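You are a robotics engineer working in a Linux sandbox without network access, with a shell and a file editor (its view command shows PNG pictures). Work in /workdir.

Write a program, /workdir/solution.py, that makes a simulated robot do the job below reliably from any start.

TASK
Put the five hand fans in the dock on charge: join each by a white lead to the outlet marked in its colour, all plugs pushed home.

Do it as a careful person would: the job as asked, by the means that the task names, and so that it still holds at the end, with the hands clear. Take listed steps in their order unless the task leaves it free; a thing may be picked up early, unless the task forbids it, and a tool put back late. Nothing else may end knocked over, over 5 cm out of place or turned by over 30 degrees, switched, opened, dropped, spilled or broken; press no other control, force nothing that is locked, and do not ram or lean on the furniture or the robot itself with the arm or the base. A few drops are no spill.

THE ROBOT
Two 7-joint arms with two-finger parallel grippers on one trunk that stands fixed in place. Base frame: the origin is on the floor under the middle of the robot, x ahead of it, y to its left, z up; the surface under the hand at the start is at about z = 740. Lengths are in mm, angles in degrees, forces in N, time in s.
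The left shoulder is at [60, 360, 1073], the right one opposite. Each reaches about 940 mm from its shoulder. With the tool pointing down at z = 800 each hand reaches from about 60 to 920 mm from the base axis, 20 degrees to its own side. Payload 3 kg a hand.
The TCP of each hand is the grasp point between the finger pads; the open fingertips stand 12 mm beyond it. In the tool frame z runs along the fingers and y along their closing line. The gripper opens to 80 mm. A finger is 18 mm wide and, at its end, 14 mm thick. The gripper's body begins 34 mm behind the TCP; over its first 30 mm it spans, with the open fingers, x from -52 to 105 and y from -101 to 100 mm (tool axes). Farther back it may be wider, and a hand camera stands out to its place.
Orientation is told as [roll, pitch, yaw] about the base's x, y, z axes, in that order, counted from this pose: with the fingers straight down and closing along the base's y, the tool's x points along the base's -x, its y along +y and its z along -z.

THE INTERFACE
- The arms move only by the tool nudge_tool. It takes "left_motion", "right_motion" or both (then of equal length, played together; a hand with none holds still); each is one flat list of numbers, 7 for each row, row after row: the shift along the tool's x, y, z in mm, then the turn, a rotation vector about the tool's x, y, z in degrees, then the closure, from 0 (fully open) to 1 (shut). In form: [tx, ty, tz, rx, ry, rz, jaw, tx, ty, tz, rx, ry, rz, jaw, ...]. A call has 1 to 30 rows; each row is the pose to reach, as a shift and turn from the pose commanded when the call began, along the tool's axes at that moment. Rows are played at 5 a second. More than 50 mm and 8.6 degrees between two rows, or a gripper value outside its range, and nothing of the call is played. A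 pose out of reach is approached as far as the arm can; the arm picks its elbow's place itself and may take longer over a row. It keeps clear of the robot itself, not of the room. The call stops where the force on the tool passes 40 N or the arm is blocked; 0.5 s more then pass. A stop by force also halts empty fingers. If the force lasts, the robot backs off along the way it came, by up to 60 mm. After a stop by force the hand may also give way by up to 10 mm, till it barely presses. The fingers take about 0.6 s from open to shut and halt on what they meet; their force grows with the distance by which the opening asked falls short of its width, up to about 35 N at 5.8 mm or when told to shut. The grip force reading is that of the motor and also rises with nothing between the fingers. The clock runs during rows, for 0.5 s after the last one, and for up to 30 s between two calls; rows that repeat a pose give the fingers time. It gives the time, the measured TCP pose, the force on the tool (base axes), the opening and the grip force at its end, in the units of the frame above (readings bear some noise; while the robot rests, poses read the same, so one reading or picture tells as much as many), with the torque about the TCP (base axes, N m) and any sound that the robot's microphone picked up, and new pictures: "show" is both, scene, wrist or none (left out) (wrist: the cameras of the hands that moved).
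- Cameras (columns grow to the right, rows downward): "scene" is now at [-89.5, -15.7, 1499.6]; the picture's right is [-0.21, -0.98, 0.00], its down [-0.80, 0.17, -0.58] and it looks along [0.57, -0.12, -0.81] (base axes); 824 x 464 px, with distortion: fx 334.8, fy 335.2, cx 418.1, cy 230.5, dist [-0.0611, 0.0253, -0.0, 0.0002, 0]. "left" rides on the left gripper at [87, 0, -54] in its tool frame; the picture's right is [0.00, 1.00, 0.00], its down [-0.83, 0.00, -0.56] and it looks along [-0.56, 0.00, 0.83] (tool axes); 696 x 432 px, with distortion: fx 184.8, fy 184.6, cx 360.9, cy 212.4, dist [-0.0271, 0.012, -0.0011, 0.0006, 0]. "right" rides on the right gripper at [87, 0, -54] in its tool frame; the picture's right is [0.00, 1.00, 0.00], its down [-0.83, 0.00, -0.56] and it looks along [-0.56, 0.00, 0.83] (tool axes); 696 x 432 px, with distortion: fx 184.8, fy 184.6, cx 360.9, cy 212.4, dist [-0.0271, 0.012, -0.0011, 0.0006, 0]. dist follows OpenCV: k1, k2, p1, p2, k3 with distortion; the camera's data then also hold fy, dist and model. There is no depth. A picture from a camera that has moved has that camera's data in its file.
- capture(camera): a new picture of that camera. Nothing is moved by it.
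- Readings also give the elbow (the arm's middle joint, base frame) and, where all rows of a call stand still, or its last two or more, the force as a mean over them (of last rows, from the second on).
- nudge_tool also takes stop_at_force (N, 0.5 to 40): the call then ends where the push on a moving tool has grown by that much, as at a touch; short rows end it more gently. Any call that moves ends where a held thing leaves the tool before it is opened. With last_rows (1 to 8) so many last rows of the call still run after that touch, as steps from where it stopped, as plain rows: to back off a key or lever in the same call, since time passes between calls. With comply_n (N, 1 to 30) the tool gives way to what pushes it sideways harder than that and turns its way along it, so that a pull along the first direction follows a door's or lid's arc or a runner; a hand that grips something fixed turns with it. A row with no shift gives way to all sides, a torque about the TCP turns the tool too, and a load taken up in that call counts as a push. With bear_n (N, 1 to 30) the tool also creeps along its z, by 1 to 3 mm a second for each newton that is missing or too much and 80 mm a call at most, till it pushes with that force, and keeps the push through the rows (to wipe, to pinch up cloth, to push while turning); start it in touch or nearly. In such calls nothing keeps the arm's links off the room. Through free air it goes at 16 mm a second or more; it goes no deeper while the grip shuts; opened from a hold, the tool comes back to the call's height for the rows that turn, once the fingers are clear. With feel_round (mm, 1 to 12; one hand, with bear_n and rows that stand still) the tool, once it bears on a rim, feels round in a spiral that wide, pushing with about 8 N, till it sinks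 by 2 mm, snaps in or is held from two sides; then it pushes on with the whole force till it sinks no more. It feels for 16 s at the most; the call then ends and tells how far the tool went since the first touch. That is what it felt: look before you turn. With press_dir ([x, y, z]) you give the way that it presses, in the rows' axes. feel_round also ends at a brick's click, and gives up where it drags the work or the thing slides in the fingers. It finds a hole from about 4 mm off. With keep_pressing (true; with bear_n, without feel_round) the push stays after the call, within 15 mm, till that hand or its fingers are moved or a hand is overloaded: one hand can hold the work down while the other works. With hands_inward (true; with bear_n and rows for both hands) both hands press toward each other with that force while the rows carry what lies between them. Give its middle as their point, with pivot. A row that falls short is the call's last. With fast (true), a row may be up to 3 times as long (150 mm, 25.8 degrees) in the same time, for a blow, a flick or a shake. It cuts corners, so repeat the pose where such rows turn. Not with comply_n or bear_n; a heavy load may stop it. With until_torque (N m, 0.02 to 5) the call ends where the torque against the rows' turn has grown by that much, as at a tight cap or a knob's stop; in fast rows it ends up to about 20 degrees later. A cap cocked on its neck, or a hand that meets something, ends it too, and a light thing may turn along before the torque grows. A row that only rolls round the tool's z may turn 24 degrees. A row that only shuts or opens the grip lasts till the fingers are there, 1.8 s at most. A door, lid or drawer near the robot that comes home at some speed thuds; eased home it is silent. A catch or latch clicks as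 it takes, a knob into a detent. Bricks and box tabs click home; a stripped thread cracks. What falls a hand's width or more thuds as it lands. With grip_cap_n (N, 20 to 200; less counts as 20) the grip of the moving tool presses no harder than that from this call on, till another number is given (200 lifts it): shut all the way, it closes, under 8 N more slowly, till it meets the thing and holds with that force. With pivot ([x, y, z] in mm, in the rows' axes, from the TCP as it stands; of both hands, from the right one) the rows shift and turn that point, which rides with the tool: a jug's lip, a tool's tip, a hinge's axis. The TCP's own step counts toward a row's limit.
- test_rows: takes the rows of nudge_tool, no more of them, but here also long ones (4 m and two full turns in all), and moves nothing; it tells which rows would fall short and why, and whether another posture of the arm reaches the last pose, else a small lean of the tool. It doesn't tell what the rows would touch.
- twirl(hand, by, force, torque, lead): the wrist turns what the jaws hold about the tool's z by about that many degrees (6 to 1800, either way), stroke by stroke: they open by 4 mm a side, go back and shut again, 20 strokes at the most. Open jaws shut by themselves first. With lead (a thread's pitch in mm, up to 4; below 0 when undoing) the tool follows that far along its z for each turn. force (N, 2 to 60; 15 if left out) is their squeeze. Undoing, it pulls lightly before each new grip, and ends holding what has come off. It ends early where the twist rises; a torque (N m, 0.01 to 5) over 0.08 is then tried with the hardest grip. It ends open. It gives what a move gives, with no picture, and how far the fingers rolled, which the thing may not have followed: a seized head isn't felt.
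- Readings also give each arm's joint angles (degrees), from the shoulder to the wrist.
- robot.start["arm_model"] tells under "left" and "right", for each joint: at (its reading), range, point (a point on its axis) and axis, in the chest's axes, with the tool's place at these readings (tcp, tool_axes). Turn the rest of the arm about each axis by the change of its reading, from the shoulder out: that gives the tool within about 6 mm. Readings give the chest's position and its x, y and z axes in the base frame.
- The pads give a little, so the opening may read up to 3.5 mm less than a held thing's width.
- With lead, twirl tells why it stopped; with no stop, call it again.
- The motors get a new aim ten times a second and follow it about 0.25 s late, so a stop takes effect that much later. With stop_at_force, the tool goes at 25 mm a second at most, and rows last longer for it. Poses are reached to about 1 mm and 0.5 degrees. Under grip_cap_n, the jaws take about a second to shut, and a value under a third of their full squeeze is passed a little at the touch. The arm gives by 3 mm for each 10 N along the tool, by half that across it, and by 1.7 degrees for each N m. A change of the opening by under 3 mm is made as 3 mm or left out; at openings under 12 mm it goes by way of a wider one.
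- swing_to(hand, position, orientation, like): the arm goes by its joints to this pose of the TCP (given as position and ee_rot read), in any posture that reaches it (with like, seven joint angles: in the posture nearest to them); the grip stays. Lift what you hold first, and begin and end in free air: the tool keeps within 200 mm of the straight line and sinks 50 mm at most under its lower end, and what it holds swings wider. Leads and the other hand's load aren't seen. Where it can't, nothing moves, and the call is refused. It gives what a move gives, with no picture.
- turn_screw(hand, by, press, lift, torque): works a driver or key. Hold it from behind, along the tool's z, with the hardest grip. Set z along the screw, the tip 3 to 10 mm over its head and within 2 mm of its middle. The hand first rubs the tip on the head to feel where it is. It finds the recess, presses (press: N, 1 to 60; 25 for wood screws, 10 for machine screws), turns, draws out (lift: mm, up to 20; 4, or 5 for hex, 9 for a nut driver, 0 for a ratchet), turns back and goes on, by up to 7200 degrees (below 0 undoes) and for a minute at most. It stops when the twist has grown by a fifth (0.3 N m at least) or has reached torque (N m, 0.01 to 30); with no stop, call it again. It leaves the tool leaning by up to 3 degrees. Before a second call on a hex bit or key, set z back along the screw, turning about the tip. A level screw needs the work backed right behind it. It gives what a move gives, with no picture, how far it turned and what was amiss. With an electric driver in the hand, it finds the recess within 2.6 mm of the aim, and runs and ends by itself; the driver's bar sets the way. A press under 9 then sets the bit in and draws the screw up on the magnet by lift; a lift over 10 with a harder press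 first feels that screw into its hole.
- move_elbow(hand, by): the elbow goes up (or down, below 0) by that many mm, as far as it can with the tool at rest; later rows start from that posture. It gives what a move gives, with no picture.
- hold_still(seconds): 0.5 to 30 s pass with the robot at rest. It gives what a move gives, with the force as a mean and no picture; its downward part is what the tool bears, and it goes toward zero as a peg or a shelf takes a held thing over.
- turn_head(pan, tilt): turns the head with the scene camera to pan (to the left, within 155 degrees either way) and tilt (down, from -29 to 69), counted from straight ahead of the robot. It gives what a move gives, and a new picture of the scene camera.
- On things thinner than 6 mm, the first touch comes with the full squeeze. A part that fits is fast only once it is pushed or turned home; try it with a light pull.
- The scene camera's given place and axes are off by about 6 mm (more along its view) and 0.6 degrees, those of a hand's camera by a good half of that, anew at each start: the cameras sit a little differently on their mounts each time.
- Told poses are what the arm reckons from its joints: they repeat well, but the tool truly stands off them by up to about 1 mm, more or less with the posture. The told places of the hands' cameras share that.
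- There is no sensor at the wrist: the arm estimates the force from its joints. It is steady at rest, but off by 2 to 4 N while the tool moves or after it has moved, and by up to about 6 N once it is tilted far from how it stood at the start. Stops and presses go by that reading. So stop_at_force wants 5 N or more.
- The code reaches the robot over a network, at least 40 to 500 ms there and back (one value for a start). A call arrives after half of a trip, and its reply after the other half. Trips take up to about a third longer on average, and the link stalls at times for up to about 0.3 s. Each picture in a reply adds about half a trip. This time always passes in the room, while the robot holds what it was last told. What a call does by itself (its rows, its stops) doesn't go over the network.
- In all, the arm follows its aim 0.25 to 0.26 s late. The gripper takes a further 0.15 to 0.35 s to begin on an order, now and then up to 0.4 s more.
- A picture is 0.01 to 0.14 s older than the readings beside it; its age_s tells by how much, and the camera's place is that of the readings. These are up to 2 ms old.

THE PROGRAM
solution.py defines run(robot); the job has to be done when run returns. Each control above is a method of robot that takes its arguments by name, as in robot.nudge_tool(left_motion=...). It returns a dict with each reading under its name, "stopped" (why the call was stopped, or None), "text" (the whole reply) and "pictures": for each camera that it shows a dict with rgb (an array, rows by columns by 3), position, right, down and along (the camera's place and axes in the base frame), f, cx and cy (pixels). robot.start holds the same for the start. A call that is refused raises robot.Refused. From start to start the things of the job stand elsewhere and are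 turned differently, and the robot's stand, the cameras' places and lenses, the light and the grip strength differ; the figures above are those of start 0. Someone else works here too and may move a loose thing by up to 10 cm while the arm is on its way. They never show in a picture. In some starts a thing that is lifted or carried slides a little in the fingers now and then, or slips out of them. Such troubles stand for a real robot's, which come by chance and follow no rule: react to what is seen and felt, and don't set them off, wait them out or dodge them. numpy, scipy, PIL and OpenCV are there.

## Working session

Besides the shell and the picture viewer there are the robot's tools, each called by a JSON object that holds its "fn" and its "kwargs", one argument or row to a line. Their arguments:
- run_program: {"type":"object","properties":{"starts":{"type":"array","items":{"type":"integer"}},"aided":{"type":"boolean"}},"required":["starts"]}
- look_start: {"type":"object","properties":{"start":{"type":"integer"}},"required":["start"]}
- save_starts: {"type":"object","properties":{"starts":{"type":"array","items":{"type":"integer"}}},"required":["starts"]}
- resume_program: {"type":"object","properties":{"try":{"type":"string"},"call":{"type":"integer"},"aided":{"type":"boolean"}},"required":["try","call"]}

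Start 0 reads:
t: 0.0
left_position: [619.7, 126.0, 1064.3]
left_ee_rot: [0.0, 0.0, 0.0]
left_contact_force: [0.0, 0.0, 0.0]
left_moment: [0.0, 0.0, 0.0]
left_grip_width: 80.0
left_finger_force: 0.1
left_joint angles: [17.9, 10.4, 5.1, 106.1, -1.0, 63.5, 23.4]
left_elbow: [189.0, 310.8, 1368.9]
right_position: [597.7, -362.2, 1074.0]
right_ee_rot: [0.0, 0.0, 0.0]
right_contact_force: [0.0, 0.0, 0.0]
right_moment: [0.0, 0.0, 0.0]
right_grip_width: 80.0
right_finger_force: 0.1
right_joint angles: [0.2, -1.7, -0.4, 120.2, 0.0, 61.6, -0.2]
right_elbow: [133.0, -360.1, 1390.9]
chest position: [0.2, -0.1, 1073.1]
chest axes: [[1.0, -0.0002, 0.0], [0.0002, 1.0, 0.0], [0.0, 0.0, 1.0]]
head pan, tilt: [-11.9, 54.4]
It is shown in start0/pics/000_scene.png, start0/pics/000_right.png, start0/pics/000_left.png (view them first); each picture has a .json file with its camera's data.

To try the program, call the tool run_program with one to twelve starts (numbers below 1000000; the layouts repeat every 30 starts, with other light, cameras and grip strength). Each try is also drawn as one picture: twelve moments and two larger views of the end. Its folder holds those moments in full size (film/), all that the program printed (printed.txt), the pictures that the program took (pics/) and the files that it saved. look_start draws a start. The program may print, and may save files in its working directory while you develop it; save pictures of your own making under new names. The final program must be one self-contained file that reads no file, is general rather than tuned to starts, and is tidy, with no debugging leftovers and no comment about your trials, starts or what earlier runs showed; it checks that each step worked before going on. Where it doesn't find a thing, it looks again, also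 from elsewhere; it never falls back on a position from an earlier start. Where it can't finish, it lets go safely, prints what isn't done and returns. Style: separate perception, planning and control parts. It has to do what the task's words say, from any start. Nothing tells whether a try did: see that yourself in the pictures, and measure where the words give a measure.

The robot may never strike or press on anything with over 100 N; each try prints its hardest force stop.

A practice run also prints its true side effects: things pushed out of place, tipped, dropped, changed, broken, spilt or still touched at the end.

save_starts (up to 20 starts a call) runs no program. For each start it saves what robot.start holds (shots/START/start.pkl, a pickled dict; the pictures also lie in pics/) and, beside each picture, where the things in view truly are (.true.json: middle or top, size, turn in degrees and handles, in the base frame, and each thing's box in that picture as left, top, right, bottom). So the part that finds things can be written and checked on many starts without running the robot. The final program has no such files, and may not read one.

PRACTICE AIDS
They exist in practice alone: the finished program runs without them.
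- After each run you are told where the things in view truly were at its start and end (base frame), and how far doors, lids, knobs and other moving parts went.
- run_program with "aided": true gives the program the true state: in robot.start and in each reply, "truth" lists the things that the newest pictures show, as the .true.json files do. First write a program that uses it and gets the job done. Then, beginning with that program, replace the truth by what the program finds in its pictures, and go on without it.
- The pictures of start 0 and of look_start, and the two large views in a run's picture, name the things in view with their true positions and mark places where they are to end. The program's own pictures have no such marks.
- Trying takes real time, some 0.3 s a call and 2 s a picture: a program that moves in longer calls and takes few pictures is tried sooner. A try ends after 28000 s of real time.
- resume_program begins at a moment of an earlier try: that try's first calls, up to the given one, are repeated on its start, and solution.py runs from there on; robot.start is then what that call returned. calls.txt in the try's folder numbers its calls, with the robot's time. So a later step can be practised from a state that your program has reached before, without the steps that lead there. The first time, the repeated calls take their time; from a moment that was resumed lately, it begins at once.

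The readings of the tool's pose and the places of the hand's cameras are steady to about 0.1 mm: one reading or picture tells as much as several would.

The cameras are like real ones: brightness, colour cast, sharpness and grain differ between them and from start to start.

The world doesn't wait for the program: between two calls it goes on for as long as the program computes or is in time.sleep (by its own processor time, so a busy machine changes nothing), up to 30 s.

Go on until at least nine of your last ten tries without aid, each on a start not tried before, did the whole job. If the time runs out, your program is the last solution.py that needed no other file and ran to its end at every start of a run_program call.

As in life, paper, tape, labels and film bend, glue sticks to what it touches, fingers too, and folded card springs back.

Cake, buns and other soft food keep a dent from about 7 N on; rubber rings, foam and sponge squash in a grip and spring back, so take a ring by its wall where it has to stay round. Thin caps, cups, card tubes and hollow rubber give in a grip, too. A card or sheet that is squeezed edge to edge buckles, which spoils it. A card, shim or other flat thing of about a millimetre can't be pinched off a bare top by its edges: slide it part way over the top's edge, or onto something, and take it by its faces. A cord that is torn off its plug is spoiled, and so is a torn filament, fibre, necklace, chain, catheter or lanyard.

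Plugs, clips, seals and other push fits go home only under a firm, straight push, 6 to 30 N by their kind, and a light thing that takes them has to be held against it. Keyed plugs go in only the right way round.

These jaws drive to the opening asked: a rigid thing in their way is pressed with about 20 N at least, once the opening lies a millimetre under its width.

```bash
cd /workdir; ls -laR . | head -50; cat start0/pics/*.json; nproc; free -g; python3 -c "import cv2, scipy, numpy, sys; print(cv2.__version__, scipy.__version__, numpy.__version__, sys.version)"; pip list 2>/dev/null
```

```text
.:
total 16
drwxr-xr-x  4 agent agent 4096 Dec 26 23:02 .
drwxr-xr-x 22 root  root  4096 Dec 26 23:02 ..
drwxr-xr-x  2 agent agent 4096 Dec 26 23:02 pics
drwxr-xr-x  3 agent agent 4096 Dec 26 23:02 start0

./pics:
total 8
drwxr-xr-x 2 agent agent 4096 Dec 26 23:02 .
drwxr-xr-x 4 agent agent 4096 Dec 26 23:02 ..

./start0:
total 12
drwxr-xr-x 3 agent agent 4096 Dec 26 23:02 .
drwxr-xr-x 4 agent agent 4096 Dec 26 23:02 ..
drwxr-xr-x 2 agent agent 4096 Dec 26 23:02 pics

./start0/pics:
total 1436
drwxr-xr-x 2 agent agent   4096 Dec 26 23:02 .
drwxr-xr-x 3 agent agent   4096 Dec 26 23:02 ..
-rw-r--r-- 1 agent agent    272 Jan  1  1970 000_left.json
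-rw-r--r-- 1 agent agent 452080 Jan  1  1970 000_left.png
-rw-r--r-- 1 agent agent    273 Jan  1  1970 000_right.json
-rw-r--r-- 1 agent agent 450629 Jan  1  1970 000_right.png
-rw-r--r-- 1 agent agent    272 Jan  1  1970 000_scene.json
-rw-r--r-- 1 agent agent 536604 Jan  1  1970 000_scene.png
{"position": [532.5, 126.5, 1117.9], "right": [0.0014, 1.0, -0.0008], "down": [0.8266, -0.0007, 0.5628], "along": [0.5628, -0.0014, -0.8266], "f": 184.8, "cx": 360.9, "cy": 212.4, "fy": 184.6, "dist": [-0.0271, 0.012, -0.0011, 0.0006, 0], "model": "radial", "age_s": 0.08}{"position": [510.9, -362.7, 1126.9], "right": [0.0016, 1.0, -0.0006], "down": [0.8267, -0.001, 0.5627], "along": [0.5627, -0.0015, -0.8267], "f": 184.8, "cx": 360.9, "cy": 212.4, "fy": 184.6, "dist": [-0.0271, 0.012, -0.0011, 0.0006, 0], "model": "radial", "age_s": 0.079}{"position": [-89.5, -15.7, 1499.6], "right": [-0.2071, -0.9783, 0.0], "down": [-0.7954, 0.1684, -0.5822], "along": [0.5696, -0.1206, -0.813], "f": 334.8, "cx": 418.1, "cy": 230.5, "fy": 335.2, "dist": [-0.0611, 0.0253, -0.0, 0.0002, 0], "model": "radial", "age_s": 0.085}2
               total        used        free      shared  buff/cache   available
Mem:               3           0           3           0           0           3
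Swap:              0           0           0
4.12.0 1.16.1 2.3.5 3.13.15 (main, Aug  5 2026, 12:25:43) [GCC 15.3.0]
```

View /workdir/start0/pics/000_scene.png

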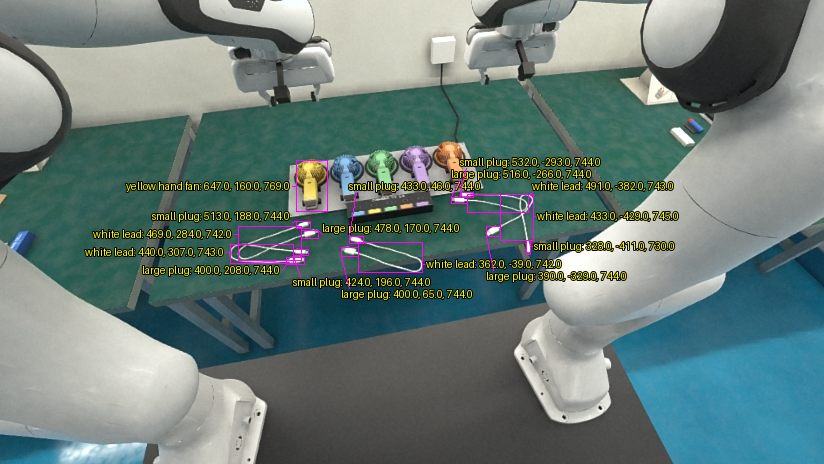

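View /workdir/start0/pics/000_right.png

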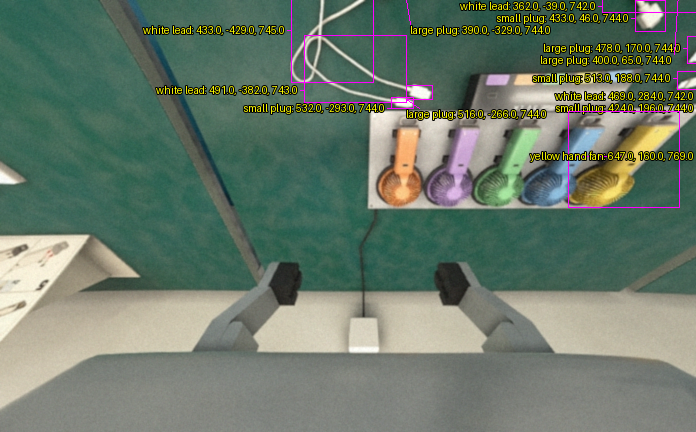

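View /workdir/start0/pics/000_left.png

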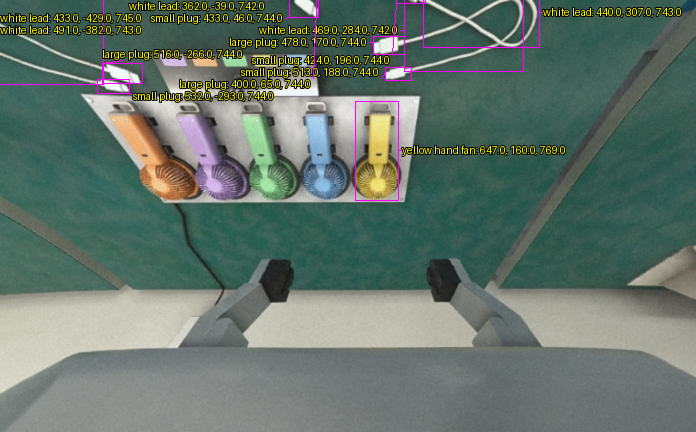

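{"fn": "save_starts", "kwargs": {
  "starts": [0,1,2,3,4,5,6,7,8,9,10,11,12,13,14]
}}

```text
shots/0: start.pkl, pics/000_scene.true.json, pics/000_right.true.json, pics/000_left.true.json
shots/1: start.pkl, pics/000_scene.true.json, pics/000_right.true.json, pics/000_left.true.json
shots/2: start.pkl, pics/000_scene.true.json, pics/000_right.true.json, pics/000_left.true.json
shots/3: start.pkl, pics/000_scene.true.json, pics/000_right.true.json, pics/000_left.true.json
shots/4: start.pkl, pics/000_scene.true.json, pics/000_right.true.json, pics/000_left.true.json
shots/5: start.pkl, pics/000_scene.true.json, pics/000_right.true.json, pics/000_left.true.json
shots/6: start.pkl, pics/000_scene.true.json, pics/000_right.true.json, pics/000_left.true.json
shots/7: start.pkl, pics/000_scene.true.json, pics/000_right.true.json, pics/000_left.true.json
shots/8: start.pkl, pics/000_scene.true.json, pics/000_right.true.json, pics/000_left.true.json
shots/9: start.pkl, pics/000_scene.true.json, pics/000_right.true.json, pics/000_left.true.json
shots/10: start.pkl, pics/000_scene.true.json, pics/000_right.true.json, pics/000_left.true.json
shots/11: start.pkl, pics/000_scene.true.json, pics/000_right.true.json, pics/000_left.true.json
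shots/12: start.pkl, pics/000_scene.true.json, pics/000_right.true.json, pics/000_left.true.json
shots/13: start.pkl, pics/000_scene.true.json, pics/000_right.true.json, pics/000_left.true.json
shots/14: start.pkl, pics/000_scene.true.json, pics/000_right.true.json, pics/000_left.true.json
```

{"fn": "look_start", "kwargs": {
  "start": 1
}}

```text
t: 0.0
left_position: [492.7, 167.2, 1009.7]
left_ee_rot: [-0.1, 0.1, -0.2]
left_contact_force: [0.0, 0.0, 0.0]
left_moment: [0.0, 0.0, 0.0]
left_grip_width: 80.1
left_finger_force: 0.0
left_joint angles: [17.9, -8.1, 6.0, 137.6, 1.3, 50.5, 22.9]
left_elbow: [92.0, 340.9, 1396.9]
right_position: [565.1, -276.1, 1064.2]
right_ee_rot: [0.1, 0.0, -0.2]
right_contact_force: [0.0, 0.0, 0.0]
right_moment: [0.0, 0.0, 0.0]
right_grip_width: 80.1
right_finger_force: 0.0
right_joint angles: [4.6, -5.6, 4.6, 126.1, 0.7, 59.4, 9.1]
right_elbow: [110.0, -349.1, 1395.0]
chest position: [-0.1, 0.0, 1073.1]
chest axes: [[1.0, -0.0002, 0.0], [0.0002, 1.0, 0.0], [0.0, 0.0, 1.0]]
head pan, tilt: [-0.7, 51.3]
pictures: runs/002_start1/pics/000_scene.png, runs/002_start1/pics/000_right.png, runs/002_start1/pics/000_left.png
```

```bash
cd /workdir; ls -R shots/0 runs; cat shots/0/pics/000_scene.true.json; echo; cat shots/0/pics/000_left.true.json; python3 -c "
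import pickle
s=pickle.load(open('shots/0/start.pkl','rb'))
for k,v in s.items():
    if k=='pictures':
        for c,p in v.items():
            print(c,{a:(b if a!='rgb' else b.shape) for a,b in p.items()})
    else: print(k,v)
"
```

```text
runs:
002_start1

runs/002_start1:
pics

runs/002_start1/pics:
000_left.json
000_left.png
000_right.json
000_right.png
000_scene.json
000_scene.png

shots/0:
pics
start.pkl

shots/0/pics:
000_left.json
000_left.png
000_left.true.json
000_right.json
000_right.png
000_right.true.json
000_scene.json
000_scene.png
000_scene.true.json
{"time_s": 0.0, "things": [{"name": "white lead", "centre": [469.0, 284.0, 742.0], "corners": [[509.0, 207.0, 744.0], [460.0, 359.0, 742.0], [433.0, 346.0, 742.0], [475.0, 191.0, 744.0]], "top_z": 745.0, "box": [238, 226, 301, 260]}, {"name": "large plug", "centre": [478.0, 170.0, 744.0], "size": [17.0, 9.0, 46.0], "yaw": -171.0, "tilt": 90, "foot_top_z": [740.0, 749.0], "box": [301, 230, 318, 238]}, {"name": "small plug", "centre": [513.0, 188.0, 744.0], "size": [13.0, 8.0, 40.0], "yaw": -169.0, "tilt": 90, "foot_top_z": [740.0, 747.0], "box": [296, 221, 310, 228]}, {"name": "white lead", "centre": [440.0, 307.0, 743.0], "corners": [[476.0, 372.0, 743.0], [447.0, 379.0, 742.0], [402.0, 230.0, 744.0], [430.0, 214.0, 744.0]], "top_z": 746.0, "box": [230, 244, 293, 263]}, {"name": "large plug", "centre": [400.0, 208.0, 744.0], "size": [17.0, 9.0, 46.0], "yaw": 175.0, "tilt": 90, "foot_top_z": [740.0, 749.0], "box": [286, 257, 304, 264]}, {"name": "small plug", "centre": [424.0, 196.0, 744.0], "size": [13.0, 8.0, 40.0], "yaw": 162.0, "tilt": 90, "foot_top_z": [740.0, 748.0], "box": [293, 249, 308, 255]}, {"name": "white lead", "centre": [362.0, -39.0, 742.0], "corners": [[424.0, 29.0, 744.0], [389.0, 46.0, 745.0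], [311.0, -100.0, 738.0], [333.0, -112.0, 740.0]], "top_z": 745.0, "box": [358, 242, 422, 272]}, {"name": "large plug", "centre": [400.0, 65.0, 744.0], "size": [17.0, 9.0, 46.0], "yaw": -30.0, "tilt": 90, "foot_top_z": [740.0, 749.0], "box": [341, 247, 358, 256]}, {"name": "small plug", "centre": [433.0, 46.0, 744.0], "size": [13.0, 8.0, 40.0], "yaw": -30.0, "tilt": 90, "foot_top_z": [740.0, 747.0], "box": [349, 236, 363, 243]}, {"name": "white lead", "centre": [491.0, -382.0, 743.0], "corners": [[529.0, -312.0, 744.0], [510.0, -287.0, 744.0], [444.0, -442.0, 743.0], [473.0, -455.0, 747.0]], "top_z": 747.0, "box": [467, 194, 528, 212]}, {"name": "large plug", "centre": [516.0, -266.0, 744.0], "size": [17.0, 9.0, 46.0], "yaw": -15.0, "tilt": 90, "foot_top_z": [740.0, 749.0], "box": [451, 197, 467, 203]}, {"name": "small plug", "centre": [532.0, -293.0, 744.0], "size": [13.0, 8.0, 40.0], "yaw": -8.0, "tilt": 90, "foot_top_z": [740.0, 748.0], "box": [460, 192, 473, 197]}, {"name": "white lead", "centre": [433.0, -429.0, 745.0], "corners": [[500.0, -467.0, 742.0], [398.0, -350.0, 744.0], [345.0, -412.0, 739.0], [482.0, -484.0, 742.0]], "top_z": 754.0, "box": [500, 194, 533, 240]}, {"name": "large plug", "centre": [390.0, -329.0, 744.0], "size": [17.0, 9.0, 46.0], "yaw": 22.0, "tilt": 90, "foot_top_z": [740.0, 749.0], "box": [486, 226, 500, 236]}, {"name": "small plug", "centre": [328.0, -411.0, 730.0], "size": [13.0, 8.0, 40.0], "yaw": 122.0, "tilt": 63, "foot_top_z": [714.0, 746.0], "box": [526, 240, 530, 254]}, {"name": "yellow hand fan", "centre": [647.0, 160.0, 769.0], "size": [92.0, 189.0, 42.0], "yaw": -90.0, "tilt": 0, "foot_top_z": [748.0, 790.0], "handles": [[610.0, 160.0, 767.0]], "box": [296, 160, 327, 211]}]}
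{"time_s": 0.0, "things": [{"name": "white lead", "centre": [469.0, 284.0, 742.0], "corners": [[509.0, 207.0, 744.0], [460.0, 359.0, 742.0], [433.0, 346.0, 742.0], [475.0, 191.0, 744.0]], "top_z": 745.0, "box": [404, -4, 523, 71]}, {"name": "large plug", "centre": [478.0, 170.0, 744.0], "size": [17.0, 9.0, 46.0], "yaw": -171.0, "tilt": 90, "foot_top_z": [740.0, 749.0], "box": [373, 36, 404, 54]}, {"name": "small plug", "centre": [513.0, 188.0, 744.0], "size": [13.0, 8.0, 40.0], "yaw": -169.0, "tilt": 90, "foot_top_z": [740.0, 747.0], "box": [385, 67, 411, 80]}, {"name": "white lead", "centre": [440.0, 307.0, 743.0], "corners": [[476.0, 372.0, 743.0], [447.0, 379.0, 742.0], [402.0, 230.0, 744.0], [430.0, 214.0, 744.0]], "top_z": 746.0, "box": [423, -26, 539, 47]}, {"name": "large plug", "centre": [400.0, 208.0, 744.0], "size": [17.0, 9.0, 46.0], "yaw": 175.0, "tilt": 90, "foot_top_z": [740.0, 749.0]}, {"name": "small plug", "centre": [424.0, 196.0, 744.0], "size": [13.0, 8.0, 40.0], "yaw": 162.0, "tilt": 90, "foot_top_z": [740.0, 748.0], "box": [396, -20, 425, 3]}, {"name": "white lead", "centre": [362.0, -39.0, 742.0], "corners": [[424.0, 29.0, 744.0], [389.0, 46.0, 745.0], [311.0, -100.0, 738.0], [333.0, -112.0, 740.0]], "top_z": 745.0, "box": [271, -22, 289, -7]}, {"name": "large plug", "centre": [400.0, 65.0, 744.0], "size": [17.0, 9.0, 46.0], "yaw": -30.0, "tilt": 90, "foot_top_z": [740.0, 749.0], "box": [317, -21, 329, -16]}, {"name": "small plug", "centre": [433.0, 46.0, 744.0], "size": [13.0, 8.0, 40.0], "yaw": -30.0, "tilt": 90, "foot_top_z": [740.0, 747.0], "box": [289, -10, 318, 17]}, {"name": "white lead", "centre": [491.0, -382.0, 743.0], "corners": [[529.0, -312.0, 744.0], [510.0, -287.0, 744.0], [444.0, -442.0, 743.0], [473.0, -455.0, 747.0]], "top_z": 747.0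, "box": [-89, -23, 103, 84]}, {"name": "large plug", "centre": [516.0, -266.0, 744.0], "size": [17.0, 9.0, 46.0], "yaw": -15.0, "tilt": 90, "foot_top_z": [740.0, 749.0], "box": [102, 63, 142, 83]}, {"name": "small plug", "centre": [532.0, -293.0, 744.0], "size": [13.0, 8.0, 40.0], "yaw": -8.0, "tilt": 90, "foot_top_z": [740.0, 748.0], "box": [97, 79, 129, 93]}, {"name": "white lead", "centre": [433.0, -429.0, 745.0], "corners": [[500.0, -467.0, 742.0], [398.0, -350.0, 744.0], [345.0, -412.0, 739.0], [482.0, -484.0, 742.0]], "top_z": 754.0, "box": [-82, 1, -45, 45]}, {"name": "large plug", "centre": [390.0, -329.0, 744.0], "size": [17.0, 9.0, 46.0], "yaw": 22.0, "tilt": 90, "foot_top_z": [740.0, 749.0]}, {"name": "small plug", "centre": [328.0, -411.0, 730.0], "size": [13.0, 8.0, 40.0], "yaw": 122.0, "tilt": 63, "foot_top_z": [714.0, 746.0]}, {"name": "yellow hand fan", "centre": [647.0, 160.0, 769.0], "size": [92.0, 189.0, 42.0], "yaw": -90.0, "tilt": 0, "foot_top_z": [748.0, 790.0], "handles": [[610.0, 160.0, 767.0]], "box": [355, 101, 398, 200]}]}stopped None
text t: 0.0
left_position: [619.7, 126.0, 1064.3]
left_ee_rot: [0.0, 0.0, 0.0]
left_contact_force: [0.0, 0.0, 0.0]
left_moment: [0.0, 0.0, 0.0]
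left_grip_width: 80.0
left_finger_force: 0.1
left_joint angles: [17.9, 10.4, 5.1, 106.1, -1.0, 63.5, 23.4]
left_elbow: [189.0, 310.8, 1368.9]
right_position: [597.7, -362.2, 1074.0]
right_ee_rot: [0.0, 0.0, 0.0]
right_contact_force: [0.0, 0.0, 0.0]
right_moment: [0.0, 0.0, 0.0]
right_grip_width: 80.0
right_finger_force: 0.1
right_joint angles: [0.2, -1.7, -0.4, 120.2, 0.0, 61.6, -0.2]
right_elbow: [133.0, -360.1, 1390.9]
chest position: [0.2, -0.1, 1073.1]
chest axes: [[1.0, -0.0002, 0.0], [0.0002, 1.0, 0.0], [0.0, 0.0, 1.0]]
head pan, tilt: [-11.9, 54.4]
t 0.0
left_position [619.7, 126.0, 1064.3]
left_ee_rot [0.0, 0.0, 0.0]
left_contact_force [0.0, 0.0, 0.0]
left_moment [0.0, 0.0, 0.0]
left_grip_width 80.0
left_finger_force 0.1
left_joint angles [17.9, 10.4, 5.1, 106.1, -1.0, 63.5, 23.4]
left_elbow [189.0, 310.8, 1368.9]
right_position [597.7, -362.2, 1074.0]
right_ee_rot [0.0, 0.0, 0.0]
right_contact_force [0.0, 0.0, 0.0]
right_moment [0.0, 0.0, 0.0]
right_grip_width 80.0
right_finger_force 0.1
right_joint angles [0.2, -1.7, -0.4, 120.2, 0.0, 61.6, -0.2]
right_elbow [133.0, -360.1, 1390.9]
chest position [0.2, -0.1, 1073.1]
chest axes [[1.0, -0.0002, 0.0], [0.0002, 1.0, 0.0], [0.0, 0.0, 1.0]]
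head pan, tilt [-11.9, 54.4]
scene {'position': array([ -89.5,  -15.7, 1499.6]), 'right': array([-0.2071, -0.9783,  0.    ]), 'down': array([-0.7954,  0.1684, -0.5822]), 'along': array([ 0.5696, -0.1206, -0.813 ]), 'f': 334.8, 'cx': 418.1, 'cy': 230.5, 'fy': 335.2, 'dist': array([-0.0611,  0.0253, -0.    ,  0.0002,  0.    ]), 'model': 'radial', 'age_s': 0.085, 'rgb': (464, 824, 3)}
right {'position': array([ 510.9, -362.7, 1126.9]), 'right': array([ 1.6e-03,  1.0e+00, -6.0e-04]), 'down': array([ 0.8267, -0.001 ,  0.5627]), 'along': array([ 0.5627, -0.0015, -0.8267]), 'f': 184.8, 'cx': 360.9, 'cy': 212.4, 'fy': 184.6, 'dist': array([-0.0271,  0.012 , -0.0011,  0.0006,  0.    ]), 'model': 'radial', 'age_s': 0.079, 'rgb': (432, 696, 3)}
left {'position': array([ 532.5,  126.5, 1117.9]), 'right': array([ 1.4e-03,  1.0e+00, -8.0e-04]), 'down': array([ 8.266e-01, -7.000e-04,  5.628e-01]), 'along': array([ 0.5628, -0.0014, -0.8266]), 'f': 184.8, 'cx': 360.9, 'cy': 212.4, 'fy': 184.6, 'dist': array([-0.0271,  0.012 , -0.0011,  0.0006,  0.    ]), 'model': 'radial', 'age_s': 0.08, 'rgb': (432, 696, 3)}
arm_model {'left': {'at': [17.93, 10.43, 5.08, 106.11, -1.03, 63.53, 23.4], 'range': [[-164.0, 164.0], [-99.0, 99.0], [-164.0, 164.0], [6.0, 174.0], [-164.0, 164.0], [-33.0, 179.0], [-209.0, 119.0]], 'point': [[60.0, 360.0, 0.0], [60.0, 360.0, 0.0], [114.5, 342.4, 310.8], [189.1, 310.6, 295.9], [538.9, 160.9, 198.4], [538.9, 160.9, 198.4], [619.6, 126.0, 91.3]], 'axis': [[0.0, 0.0, -1.0], [0.3078, 0.9515, 0.0], [-0.1723, 0.0557, -0.9835], [0.3894, 0.9209, -0.016], [-0.8215, 0.3551, 0.4462], [0.3968, 0.9179, 0.0], [0.0004, -0.0002, 1.0]], 'slides': [False, False, False, False, False, False, False], 'tcp': [619.6, 126.1, -8.7], 'tool_axes': [[-1.0, -0.0003, 0.0004], [-0.0003, 1.0, 0.0002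], [-0.0004, 0.0002, -1.0]]}, 'right': {'at': [0.21, -1.74, -0.43, 120.21, 0.0, 61.56, -0.23], 'range': [[-164.0, 164.0], [-99.0, 99.0], [-164.0, 164.0], [6.0, 174.0], [-164.0, 164.0], [-33.0, 179.0], [-209.0, 119.0]], 'point': [[60.0, -360.0, 0.0], [60.0, -360.0, 0.0], [50.4, -360.0, 315.9], [132.8, -360.3, 318.4], [509.7, -361.8, 207.9], [509.7, -361.8, 207.9], [597.7, -362.1, 100.9]], 'axis': [[0.0, 0.0, 1.0], [-0.0037, 1.0, 0.0], [-0.0304, -0.0001, 0.9995], [0.0038, 1.0, 0.0002], [0.8791, -0.0032, -0.4766], [0.0038, 1.0, 0.0002], [-0.0003, 0.0002, -1.0]], 'slides': [False, False, False, False, False, False, False], 'tcp': [597.7, -362.0, 0.9], 'tool_axes': [[-1.0, -0.0002, 0.0003], [-0.0002, 1.0, 0.0002], [-0.0003, 0.0002, -1.0]]}}
```

View /workdir/runs/002_start1/pics/000_scene.png

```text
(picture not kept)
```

```bash
cd /workdir; mkdir -p v; cat > mont.py <<'E'
import cv2,numpy as np,sys
ims=[]
for s in range(int(sys.argv[1]),int(sys.argv[2])):
    im=cv2.imread(f'shots/{s}/pics/000_scene.png')[110:330,190:650]
    im=cv2.resize(im,None,fx=2,fy=2,interpolation=cv2.INTER_CUBIC)
    cv2.putText(im,str(s),(5,25),0,1,(0,0,255),2)
    ims.append(im)
if len(ims)%2: ims.append(ims[0]*0)
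cv2.imwrite('v/m.png',np.vstack([np.hstack(ims[i:i+2]) for i in range(0,len(ims),2)]))
E
python3 mont.py 0 6
```

```text
(no output)
```

View /workdir/v/m.png

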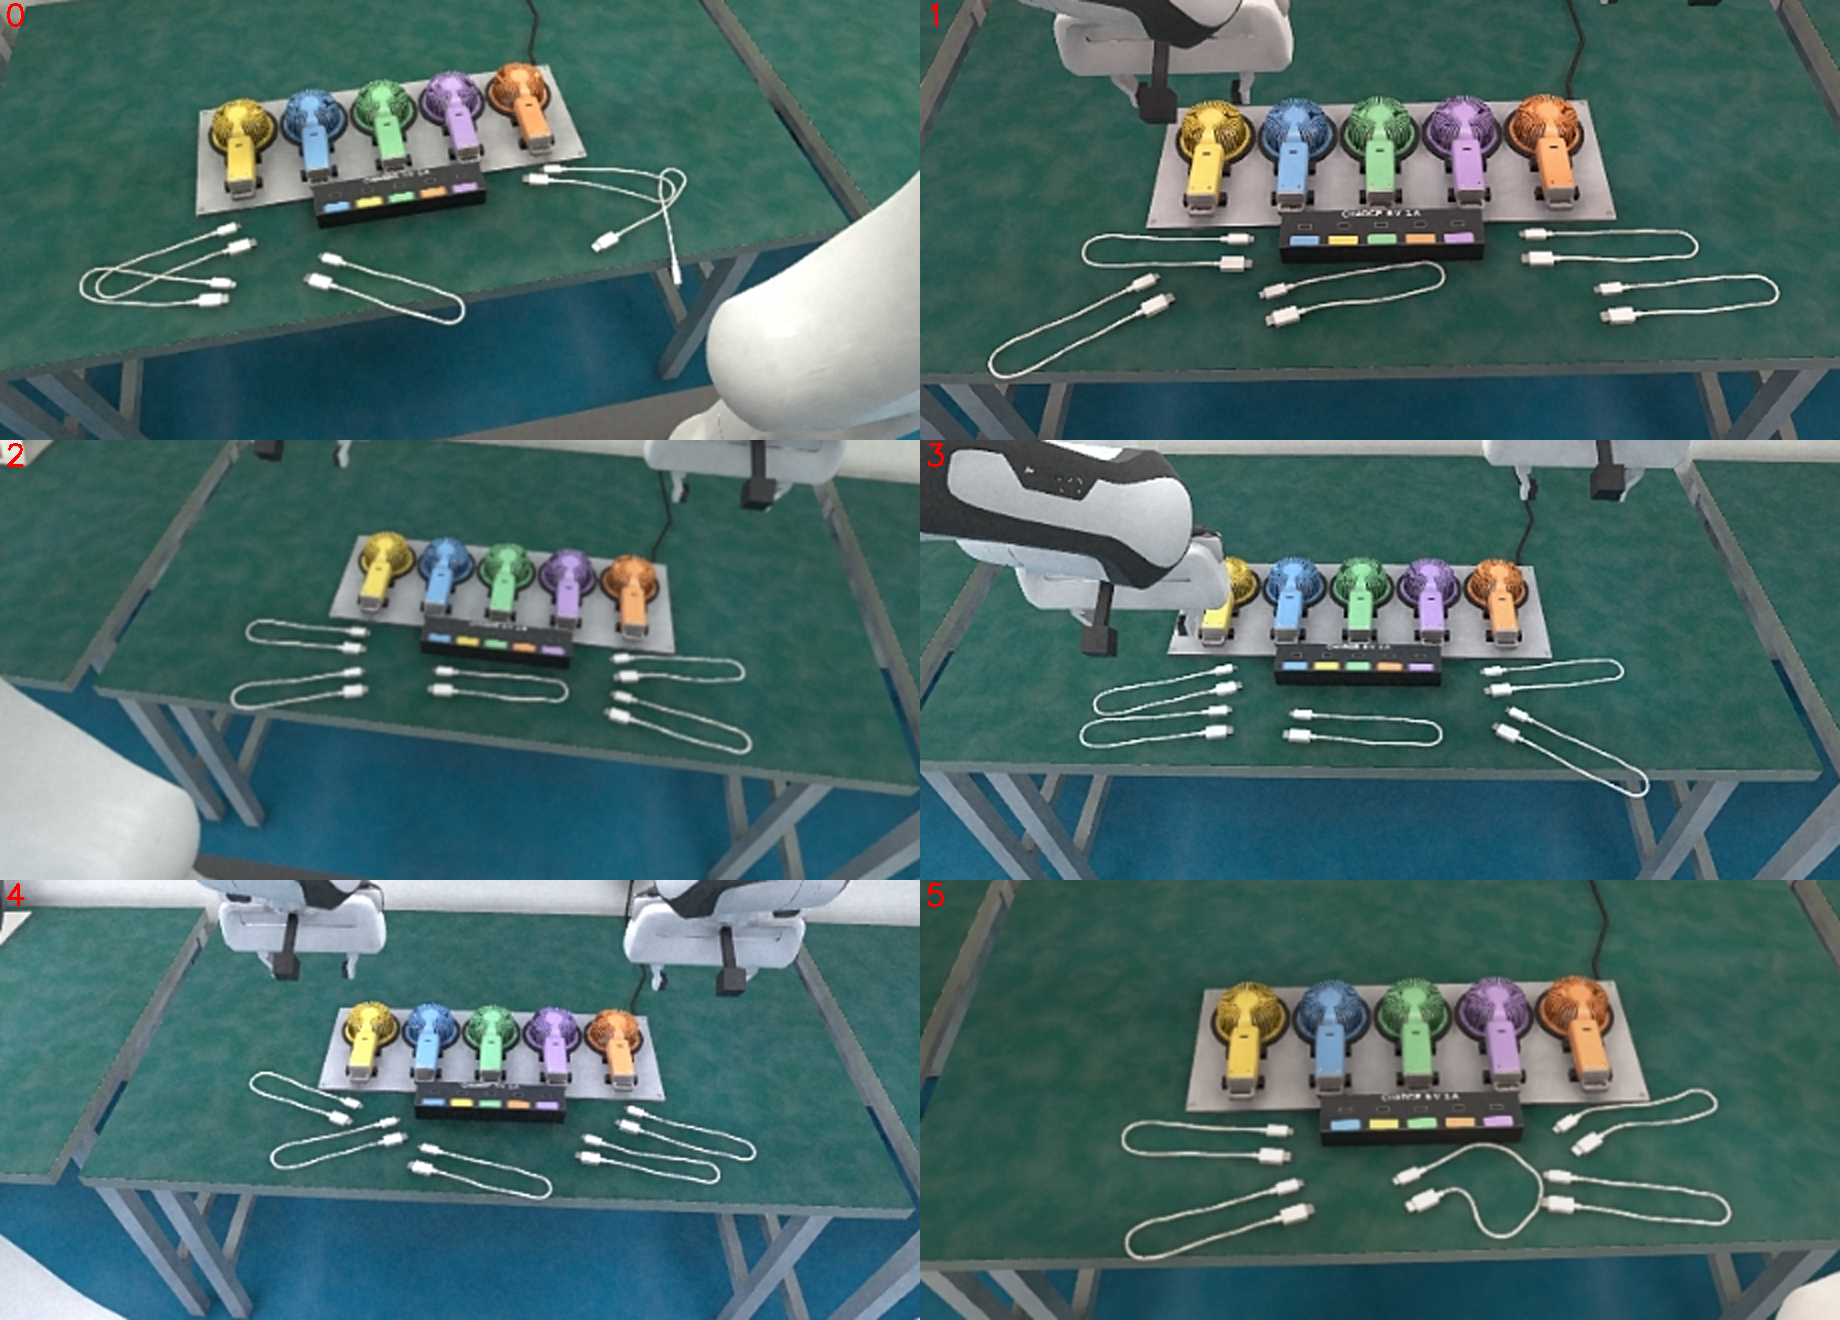

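{"fn": "save_starts", "kwargs": {
  "starts": [15,16,17,18,19,20,21,22,23,24,25,26,27,28,29]
}}

```text
shots/15: start.pkl, pics/000_scene.true.json, pics/000_right.true.json, pics/000_left.true.json
shots/16: start.pkl, pics/000_scene.true.json, pics/000_right.true.json, pics/000_left.true.json
shots/17: start.pkl, pics/000_scene.true.json, pics/000_right.true.json, pics/000_left.true.json
shots/18: start.pkl, pics/000_scene.true.json, pics/000_right.true.json, pics/000_left.true.json
shots/19: start.pkl, pics/000_scene.true.json, pics/000_right.true.json, pics/000_left.true.json
shots/20: start.pkl, pics/000_scene.true.json, pics/000_right.true.json, pics/000_left.true.json
shots/21: start.pkl, pics/000_scene.true.json, pics/000_right.true.json, pics/000_left.true.json
shots/22: start.pkl, pics/000_scene.true.json, pics/000_right.true.json, pics/000_left.true.json
shots/23: start.pkl, pics/000_scene.true.json, pics/000_right.true.json, pics/000_left.true.json
shots/24: start.pkl, pics/000_scene.true.json, pics/000_right.true.json, pics/000_left.true.json
shots/25: start.pkl, pics/000_scene.true.json, pics/000_right.true.json, pics/000_left.true.json
shots/26: start.pkl, pics/000_scene.true.json, pics/000_right.true.json, pics/000_left.true.json
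shots/27: start.pkl, pics/000_scene.true.json, pics/000_right.true.json, pics/000_left.true.json
shots/28: start.pkl, pics/000_scene.true.json, pics/000_right.true.json, pics/000_left.true.json
shots/29: start.pkl, pics/000_scene.true.json, pics/000_right.true.json, pics/000_left.true.json
```

```bash
cd /workdir; cat > mont.py <<'E'
import cv2,numpy as np,sys
ims=[]
for s in range(int(sys.argv[1]),int(sys.argv[2])):
    im=cv2.imread(f'shots/{s}/pics/000_scene.png')[130:330,200:630]
    im=cv2.resize(im,None,fx=1.45,fy=1.45,interpolation=cv2.INTER_CUBIC)
    cv2.putText(im,str(s),(5,25),0,1,(0,0,255),2)
    ims.append(im)
while len(ims)%3: ims.append(ims[0]*0)
cv2.imwrite(sys.argv[3],np.vstack([np.hstack(ims[i:i+3]) for i in range(0,len(ims),3)]))
E
python3 mont.py 6 18 v/m.png; python3 mont.py 18 30 v/m2.png
python3 - <<'E'
import json
for s in range(30):
    t=json.load(open(f'/workdir/shots/{s}/pics/000_scene.true.json'))['things']
    print(s, ' | '.join(f"{x['name'][:1]} {x['centre'][0]:.0f},{x['centre'][1]:.0f},{x['centre'][2]:.0f} y{x['yaw']:.0f}" + (f" T{x['tilt']}" if x['tilt'] not in (0,90) else '') for x in t if 'yaw' in x))
E
```

```text
0 l 478,170,744 y-171 | s 513,188,744 y-169 | l 400,208,744 y175 | s 424,196,744 y162 | l 400,65,744 y-30 | s 433,46,744 y-30 | l 516,-266,744 y-15 | s 532,-293,744 y-8 | l 390,-329,744 y22 | s 328,-411,730 y122 T63 | y 647,160,769 y-90
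1 l 489,167,744 y178 | s 527,166,744 y178 | l 431,252,744 y-149 | s 464,271,744 y-149 | l 414,100,744 y19 | s 450,113,744 y19 | l 488,-199,744 y0 | s 526,-198,744 y0 | l 406,-278,744 y5 | s 444,-275,744 y5 | y 647,210,769 y-90
2 l 531,273,744 y-180 | s 569,273,744 y-180 | l 446,249,744 y-162 | s 482,261,744 y-162 | l 468,112,744 y3 | s 506,114,744 y3 | l 537,-174,744 y14 | s 574,-165,744 y14 | l 458,-158,744 y-12 | s 496,-166,744 y-12 | y 697,260,769 y-90
3 l 580,231,744 y-164 | s 617,241,744 y-164 | l 501,232,744 y-172 | s 539,236,744 y-172 | l 496,117,744 y-3 | s 534,115,744 y-3 | l 582,-166,744 y9 | s 619,-160,744 y9 | l 504,-168,744 y-32 | s 537,-187,744 y-32 | o 747,-180,769 y-90
4 l 582,233,744 y158 | s 617,218,744 y158 | l 542,140,744 y-160 | s 578,153,744 y-160 | l 488,89,744 y-14 | s 525,79,744 y-14 | l 586,-234,744 y-22 | s 620,-249,744 y-24 | l 520,-166,744 y-9 | s 555,-175,744 y-21 | y 747,210,769 y-90
5 l 426,119,744 y175 | s 464,116,744 y175 | l 347,89,744 y-164 | s 383,100,744 y-164 | l 361,-60,744 y25 | s 395,-44,744 y25 | l 434,-262,744 y33 | s 466,-241,744 y33 | l 351,-214,745 y-9 | s 388,-220,744 y-9 | y 597,160,769 y-90
6 l 421,207,744 y-176 | s 459,209,744 y-176 | l 335,198,744 y-165 | s 372,207,744 y-165 | l 351,103,744 y-12 | s 388,95,744 y-12 | l 392,-113,744 y1 | s 430,-112,744 y1 | l 336,-173,744 y-16 | s 373,-183,744 y-16 | y 597,260,769 y-90
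7 l 475,120,744 y163 | s 512,109,744 y163 | l 399,109,744 y180 | s 437,109,744 y180 | l 422,28,744 y-10 | s 459,22,744 y-11 | l 480,-285,744 y11 | s 518,-277,744 y11 | l 390,-251,744 y6 | s 428,-247,744 y6 | y 647,160,769 y-90
8 l 384,246,744 y176 | s 422,243,744 y176 | l 310,294,744 y180 | s 348,293,744 y180 | l 302,176,744 y6 | s 340,180,744 y6 | l 386,-132,744 y-4 | s 424,-126,744 y-6 | l 315,-213,744 y14 | s 360,-214,744 y16 T88 | o 547,-180,769 y-90
9 l 479,133,744 y179 | s 517,133,744 y-179 | l 392,164,744 y157 | s 427,149,744 y159 | l 416,0,744 y-14 | s 453,-9,744 y-14 | l 444,-212,744 y-3 | s 482,-214,744 y-3 | l 409,-301,744 y-1 | s 447,-302,744 y-2 | o 647,-280,769 y-90
10 l 477,171,744 y168 | s 514,162,744 y168 | l 398,159,744 y-178 | s 436,160,744 y-178 | l 416,-67,744 y12 | s 453,-59,744 y12 | l 485,-265,745 y-6 | s 515,-249,744 y3 | l 398,-230,744 y21 | s 432,-220,744 y17 | o 647,-280,769 y-90
11 l 523,202,744 y-178 | s 561,202,744 y-178 | l 479,300,744 y-152 | s 513,318,744 y-152 | l 441,132,744 y-2 | s 479,131,744 y-2 | l 529,-146,744 y-9 | s 566,-152,744 y-11 | l 447,-215,744 y12 | s 473,-221,744 y19 | y 697,260,769 y-90
12 l 528,185,745 y164 T89 | s 567,173,744 y163 T88 | l 446,114,744 y142 | s 476,91,744 y143 | l 459,-87,744 y21 | s 494,-73,744 y21 | l 497,-207,744 y4 | s 535,-204,744 y3 | l 456,-314,744 y3 | s 494,-312,744 y3 | y 697,160,769 y-90
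13 l 488,133,744 y160 | s 523,120,744 y160 | l 390,76,744 y166 | s 427,67,744 y166 | l 416,-33,744 y20 | s 452,-20,744 y20 | l 480,-267,744 y-14 | s 515,-280,744 y-12 | l 393,-348,744 y24 | s 427,-333,744 y23 T88 | o 647,-330,769 y-90
14 l 490,192,744 y-175 | s 528,195,744 y-175 | l 387,186,744 y165 | s 424,176,744 y165 | l 384,63,744 y5 | s 422,67,744 y5 | l 481,-191,744 y13 | s 518,-182,744 y13 | l 389,-283,744 y17 | s 426,-271,744 y17 | y 647,210,769 y-90
15 l 487,293,745 y-170 | s 524,300,744 y-171 T88 | l 391,266,744 y149 | s 424,246,744 y147 | l 414,30,744 y29 | s 448,48,744 y28 | l 490,-109,744 y2 | s 528,-108,744 y2 | l 411,-71,744 y-12 | s 448,-78,744 y-12 | y 647,310,769 y-90
16 l 541,210,744 y178 | s 579,209,744 y178 | l 435,266,744 y161 | s 471,253,744 y161 | l 430,40,744 y4 | s 468,43,744 y4 | l 528,-151,744 y-9 | s 565,-156,744 y-9 | l 452,-216,744 y1 | s 490,-215,744 y1 | y 697,260,769 y-90
17 l 375,243,744 y-175 | s 413,247,744 y-168 | l 285,277,744 y171 | s 322,271,744 y172 | l 301,47,744 y-4 | s 339,44,744 y-4 | l 390,-190,744 y2 | s 428,-189,744 y2 | l 320,-167,744 y-2 | s 358,-168,744 y-2 | y 547,260,769 y-90
18 l 485,177,744 y-176 | s 523,179,744 y-176 | l 417,232,744 y-170 | s 454,238,744 y-170 | l 415,-62,744 y28 | s 449,-44,744 y28 | l 477,-245,744 y4 | s 515,-242,744 y4 | l 422,-189,744 y18 | s 458,-177,744 y18 | y 647,210,769 y-90
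19 l 531,216,744 y-171 | s 568,221,744 y-171 | l 438,139,744 y-177 | s 476,141,744 y-177 | l 446,-51,744 y21 | s 482,-37,744 y21 | l 528,-226,744 y-18 | s 565,-237,744 y-18 | l 445,-201,745 y-16 | s 482,-211,744 y-16 | o 697,-230,769 y-90
20 l 482,224,744 y-171 | s 520,230,744 y-171 | l 405,210,744 y-176 | s 443,213,744 y-176 | l 395,100,744 y-6 | s 433,97,744 y-6 | l 479,-247,744 y22 | s 514,-233,744 y22 | l 408,-171,744 y10 | s 445,-164,744 y10 | y 647,210,769 y-90
21 l 484,119,744 y-145 | s 515,142,744 y-145 | l 402,129,745 y164 | s 437,119,744 y167 T87 | l 420,-18,744 y-17 | s 456,-29,744 y-17 | l 483,-224,744 y-5 | s 521,-228,744 y-5 | l 391,-260,744 y-31 | s 423,-280,744 y-31 | y 647,160,769 y-90
22 l 524,129,744 y-176 | s 561,131,744 y-176 | l 440,130,744 y-170 | s 478,137,744 y-170 | l 471,-37,744 y-23 | s 506,-52,744 y-23 | l 535,-222,744 y1 | s 572,-226,744 y-1 | l 454,-308,744 y27 | s 490,-319,744 y55 T89 | y 697,160,769 y-90
23 l 526,126,744 y172 | s 564,121,744 y172 | l 456,56,744 y-166 | s 493,65,744 y-166 | l 461,-56,744 y-6 | s 499,-60,744 y-6 | l 538,-312,744 y2 | s 576,-311,744 y2 | l 475,-390,744 y28 | s 507,-373,744 y23 T89 | o 697,-330,769 y-90
24 l 529,267,744 y164 | s 565,257,744 y164 | l 441,210,744 y176 | s 478,207,744 y176 | l 467,32,744 y-32 | s 500,12,744 y-32 | l 538,-144,744 y16 | s 575,-133,744 y16 | l 451,-179,744 y7 | s 488,-174,744 y7 | y 697,260,769 y-90
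25 l 536,152,744 y167 | s 573,143,744 y167 | l 446,172,744 y-169 | s 483,178,744 y-169 | l 466,-34,744 y-31 | s 499,-54,744 y-31 | l 533,-275,744 y-1 | s 571,-276,744 y-1 | l 452,-267,744 y-5 | s 490,-270,744 y-5 | o 697,-280,769 y-90
26 l 377,209,744 y-178 | s 415,217,744 y-174 | l 290,220,744 y160 | s 325,203,744 y157 | l 294,92,744 y-27 | s 328,75,744 y-27 | l 385,-178,744 y20 | s 420,-165,744 y20 | l 299,-176,744 y10 | s 336,-169,744 y10 | o 547,-180,769 y-90
27 l 585,173,744 y-161 | s 621,185,744 y-160 | l 500,154,744 y179 | s 536,161,744 y-175 | l 513,-80,744 y16 | s 549,-69,744 y16 | l 580,-231,745 y10 | s 617,-225,744 y10 | l 525,-349,744 y31 | s 558,-330,744 y31 | o 747,-280,769 y-90
28 l 426,232,744 y162 | s 462,220,744 y162 | l 331,182,744 y171 | s 368,176,744 y171 | l 342,60,744 y4 | s 380,63,744 y4 | l 422,-162,744 y-1 | s 460,-162,744 y-1 | l 339,-177,744 y-3 | s 377,-179,744 y-3 | y 597,260,769 y-90
29 l 529,292,744 y-178 | s 567,294,744 y-178 | l 451,271,744 y-170 | s 488,277,744 y-170 | l 463,195,744 y19 | s 499,208,744 y19 | l 531,-77,744 y-15 | s 568,-86,744 y-15 | l 442,-186,744 y15 | s 480,-179,744 y17 T89 | y 697,310,769 y-90
```

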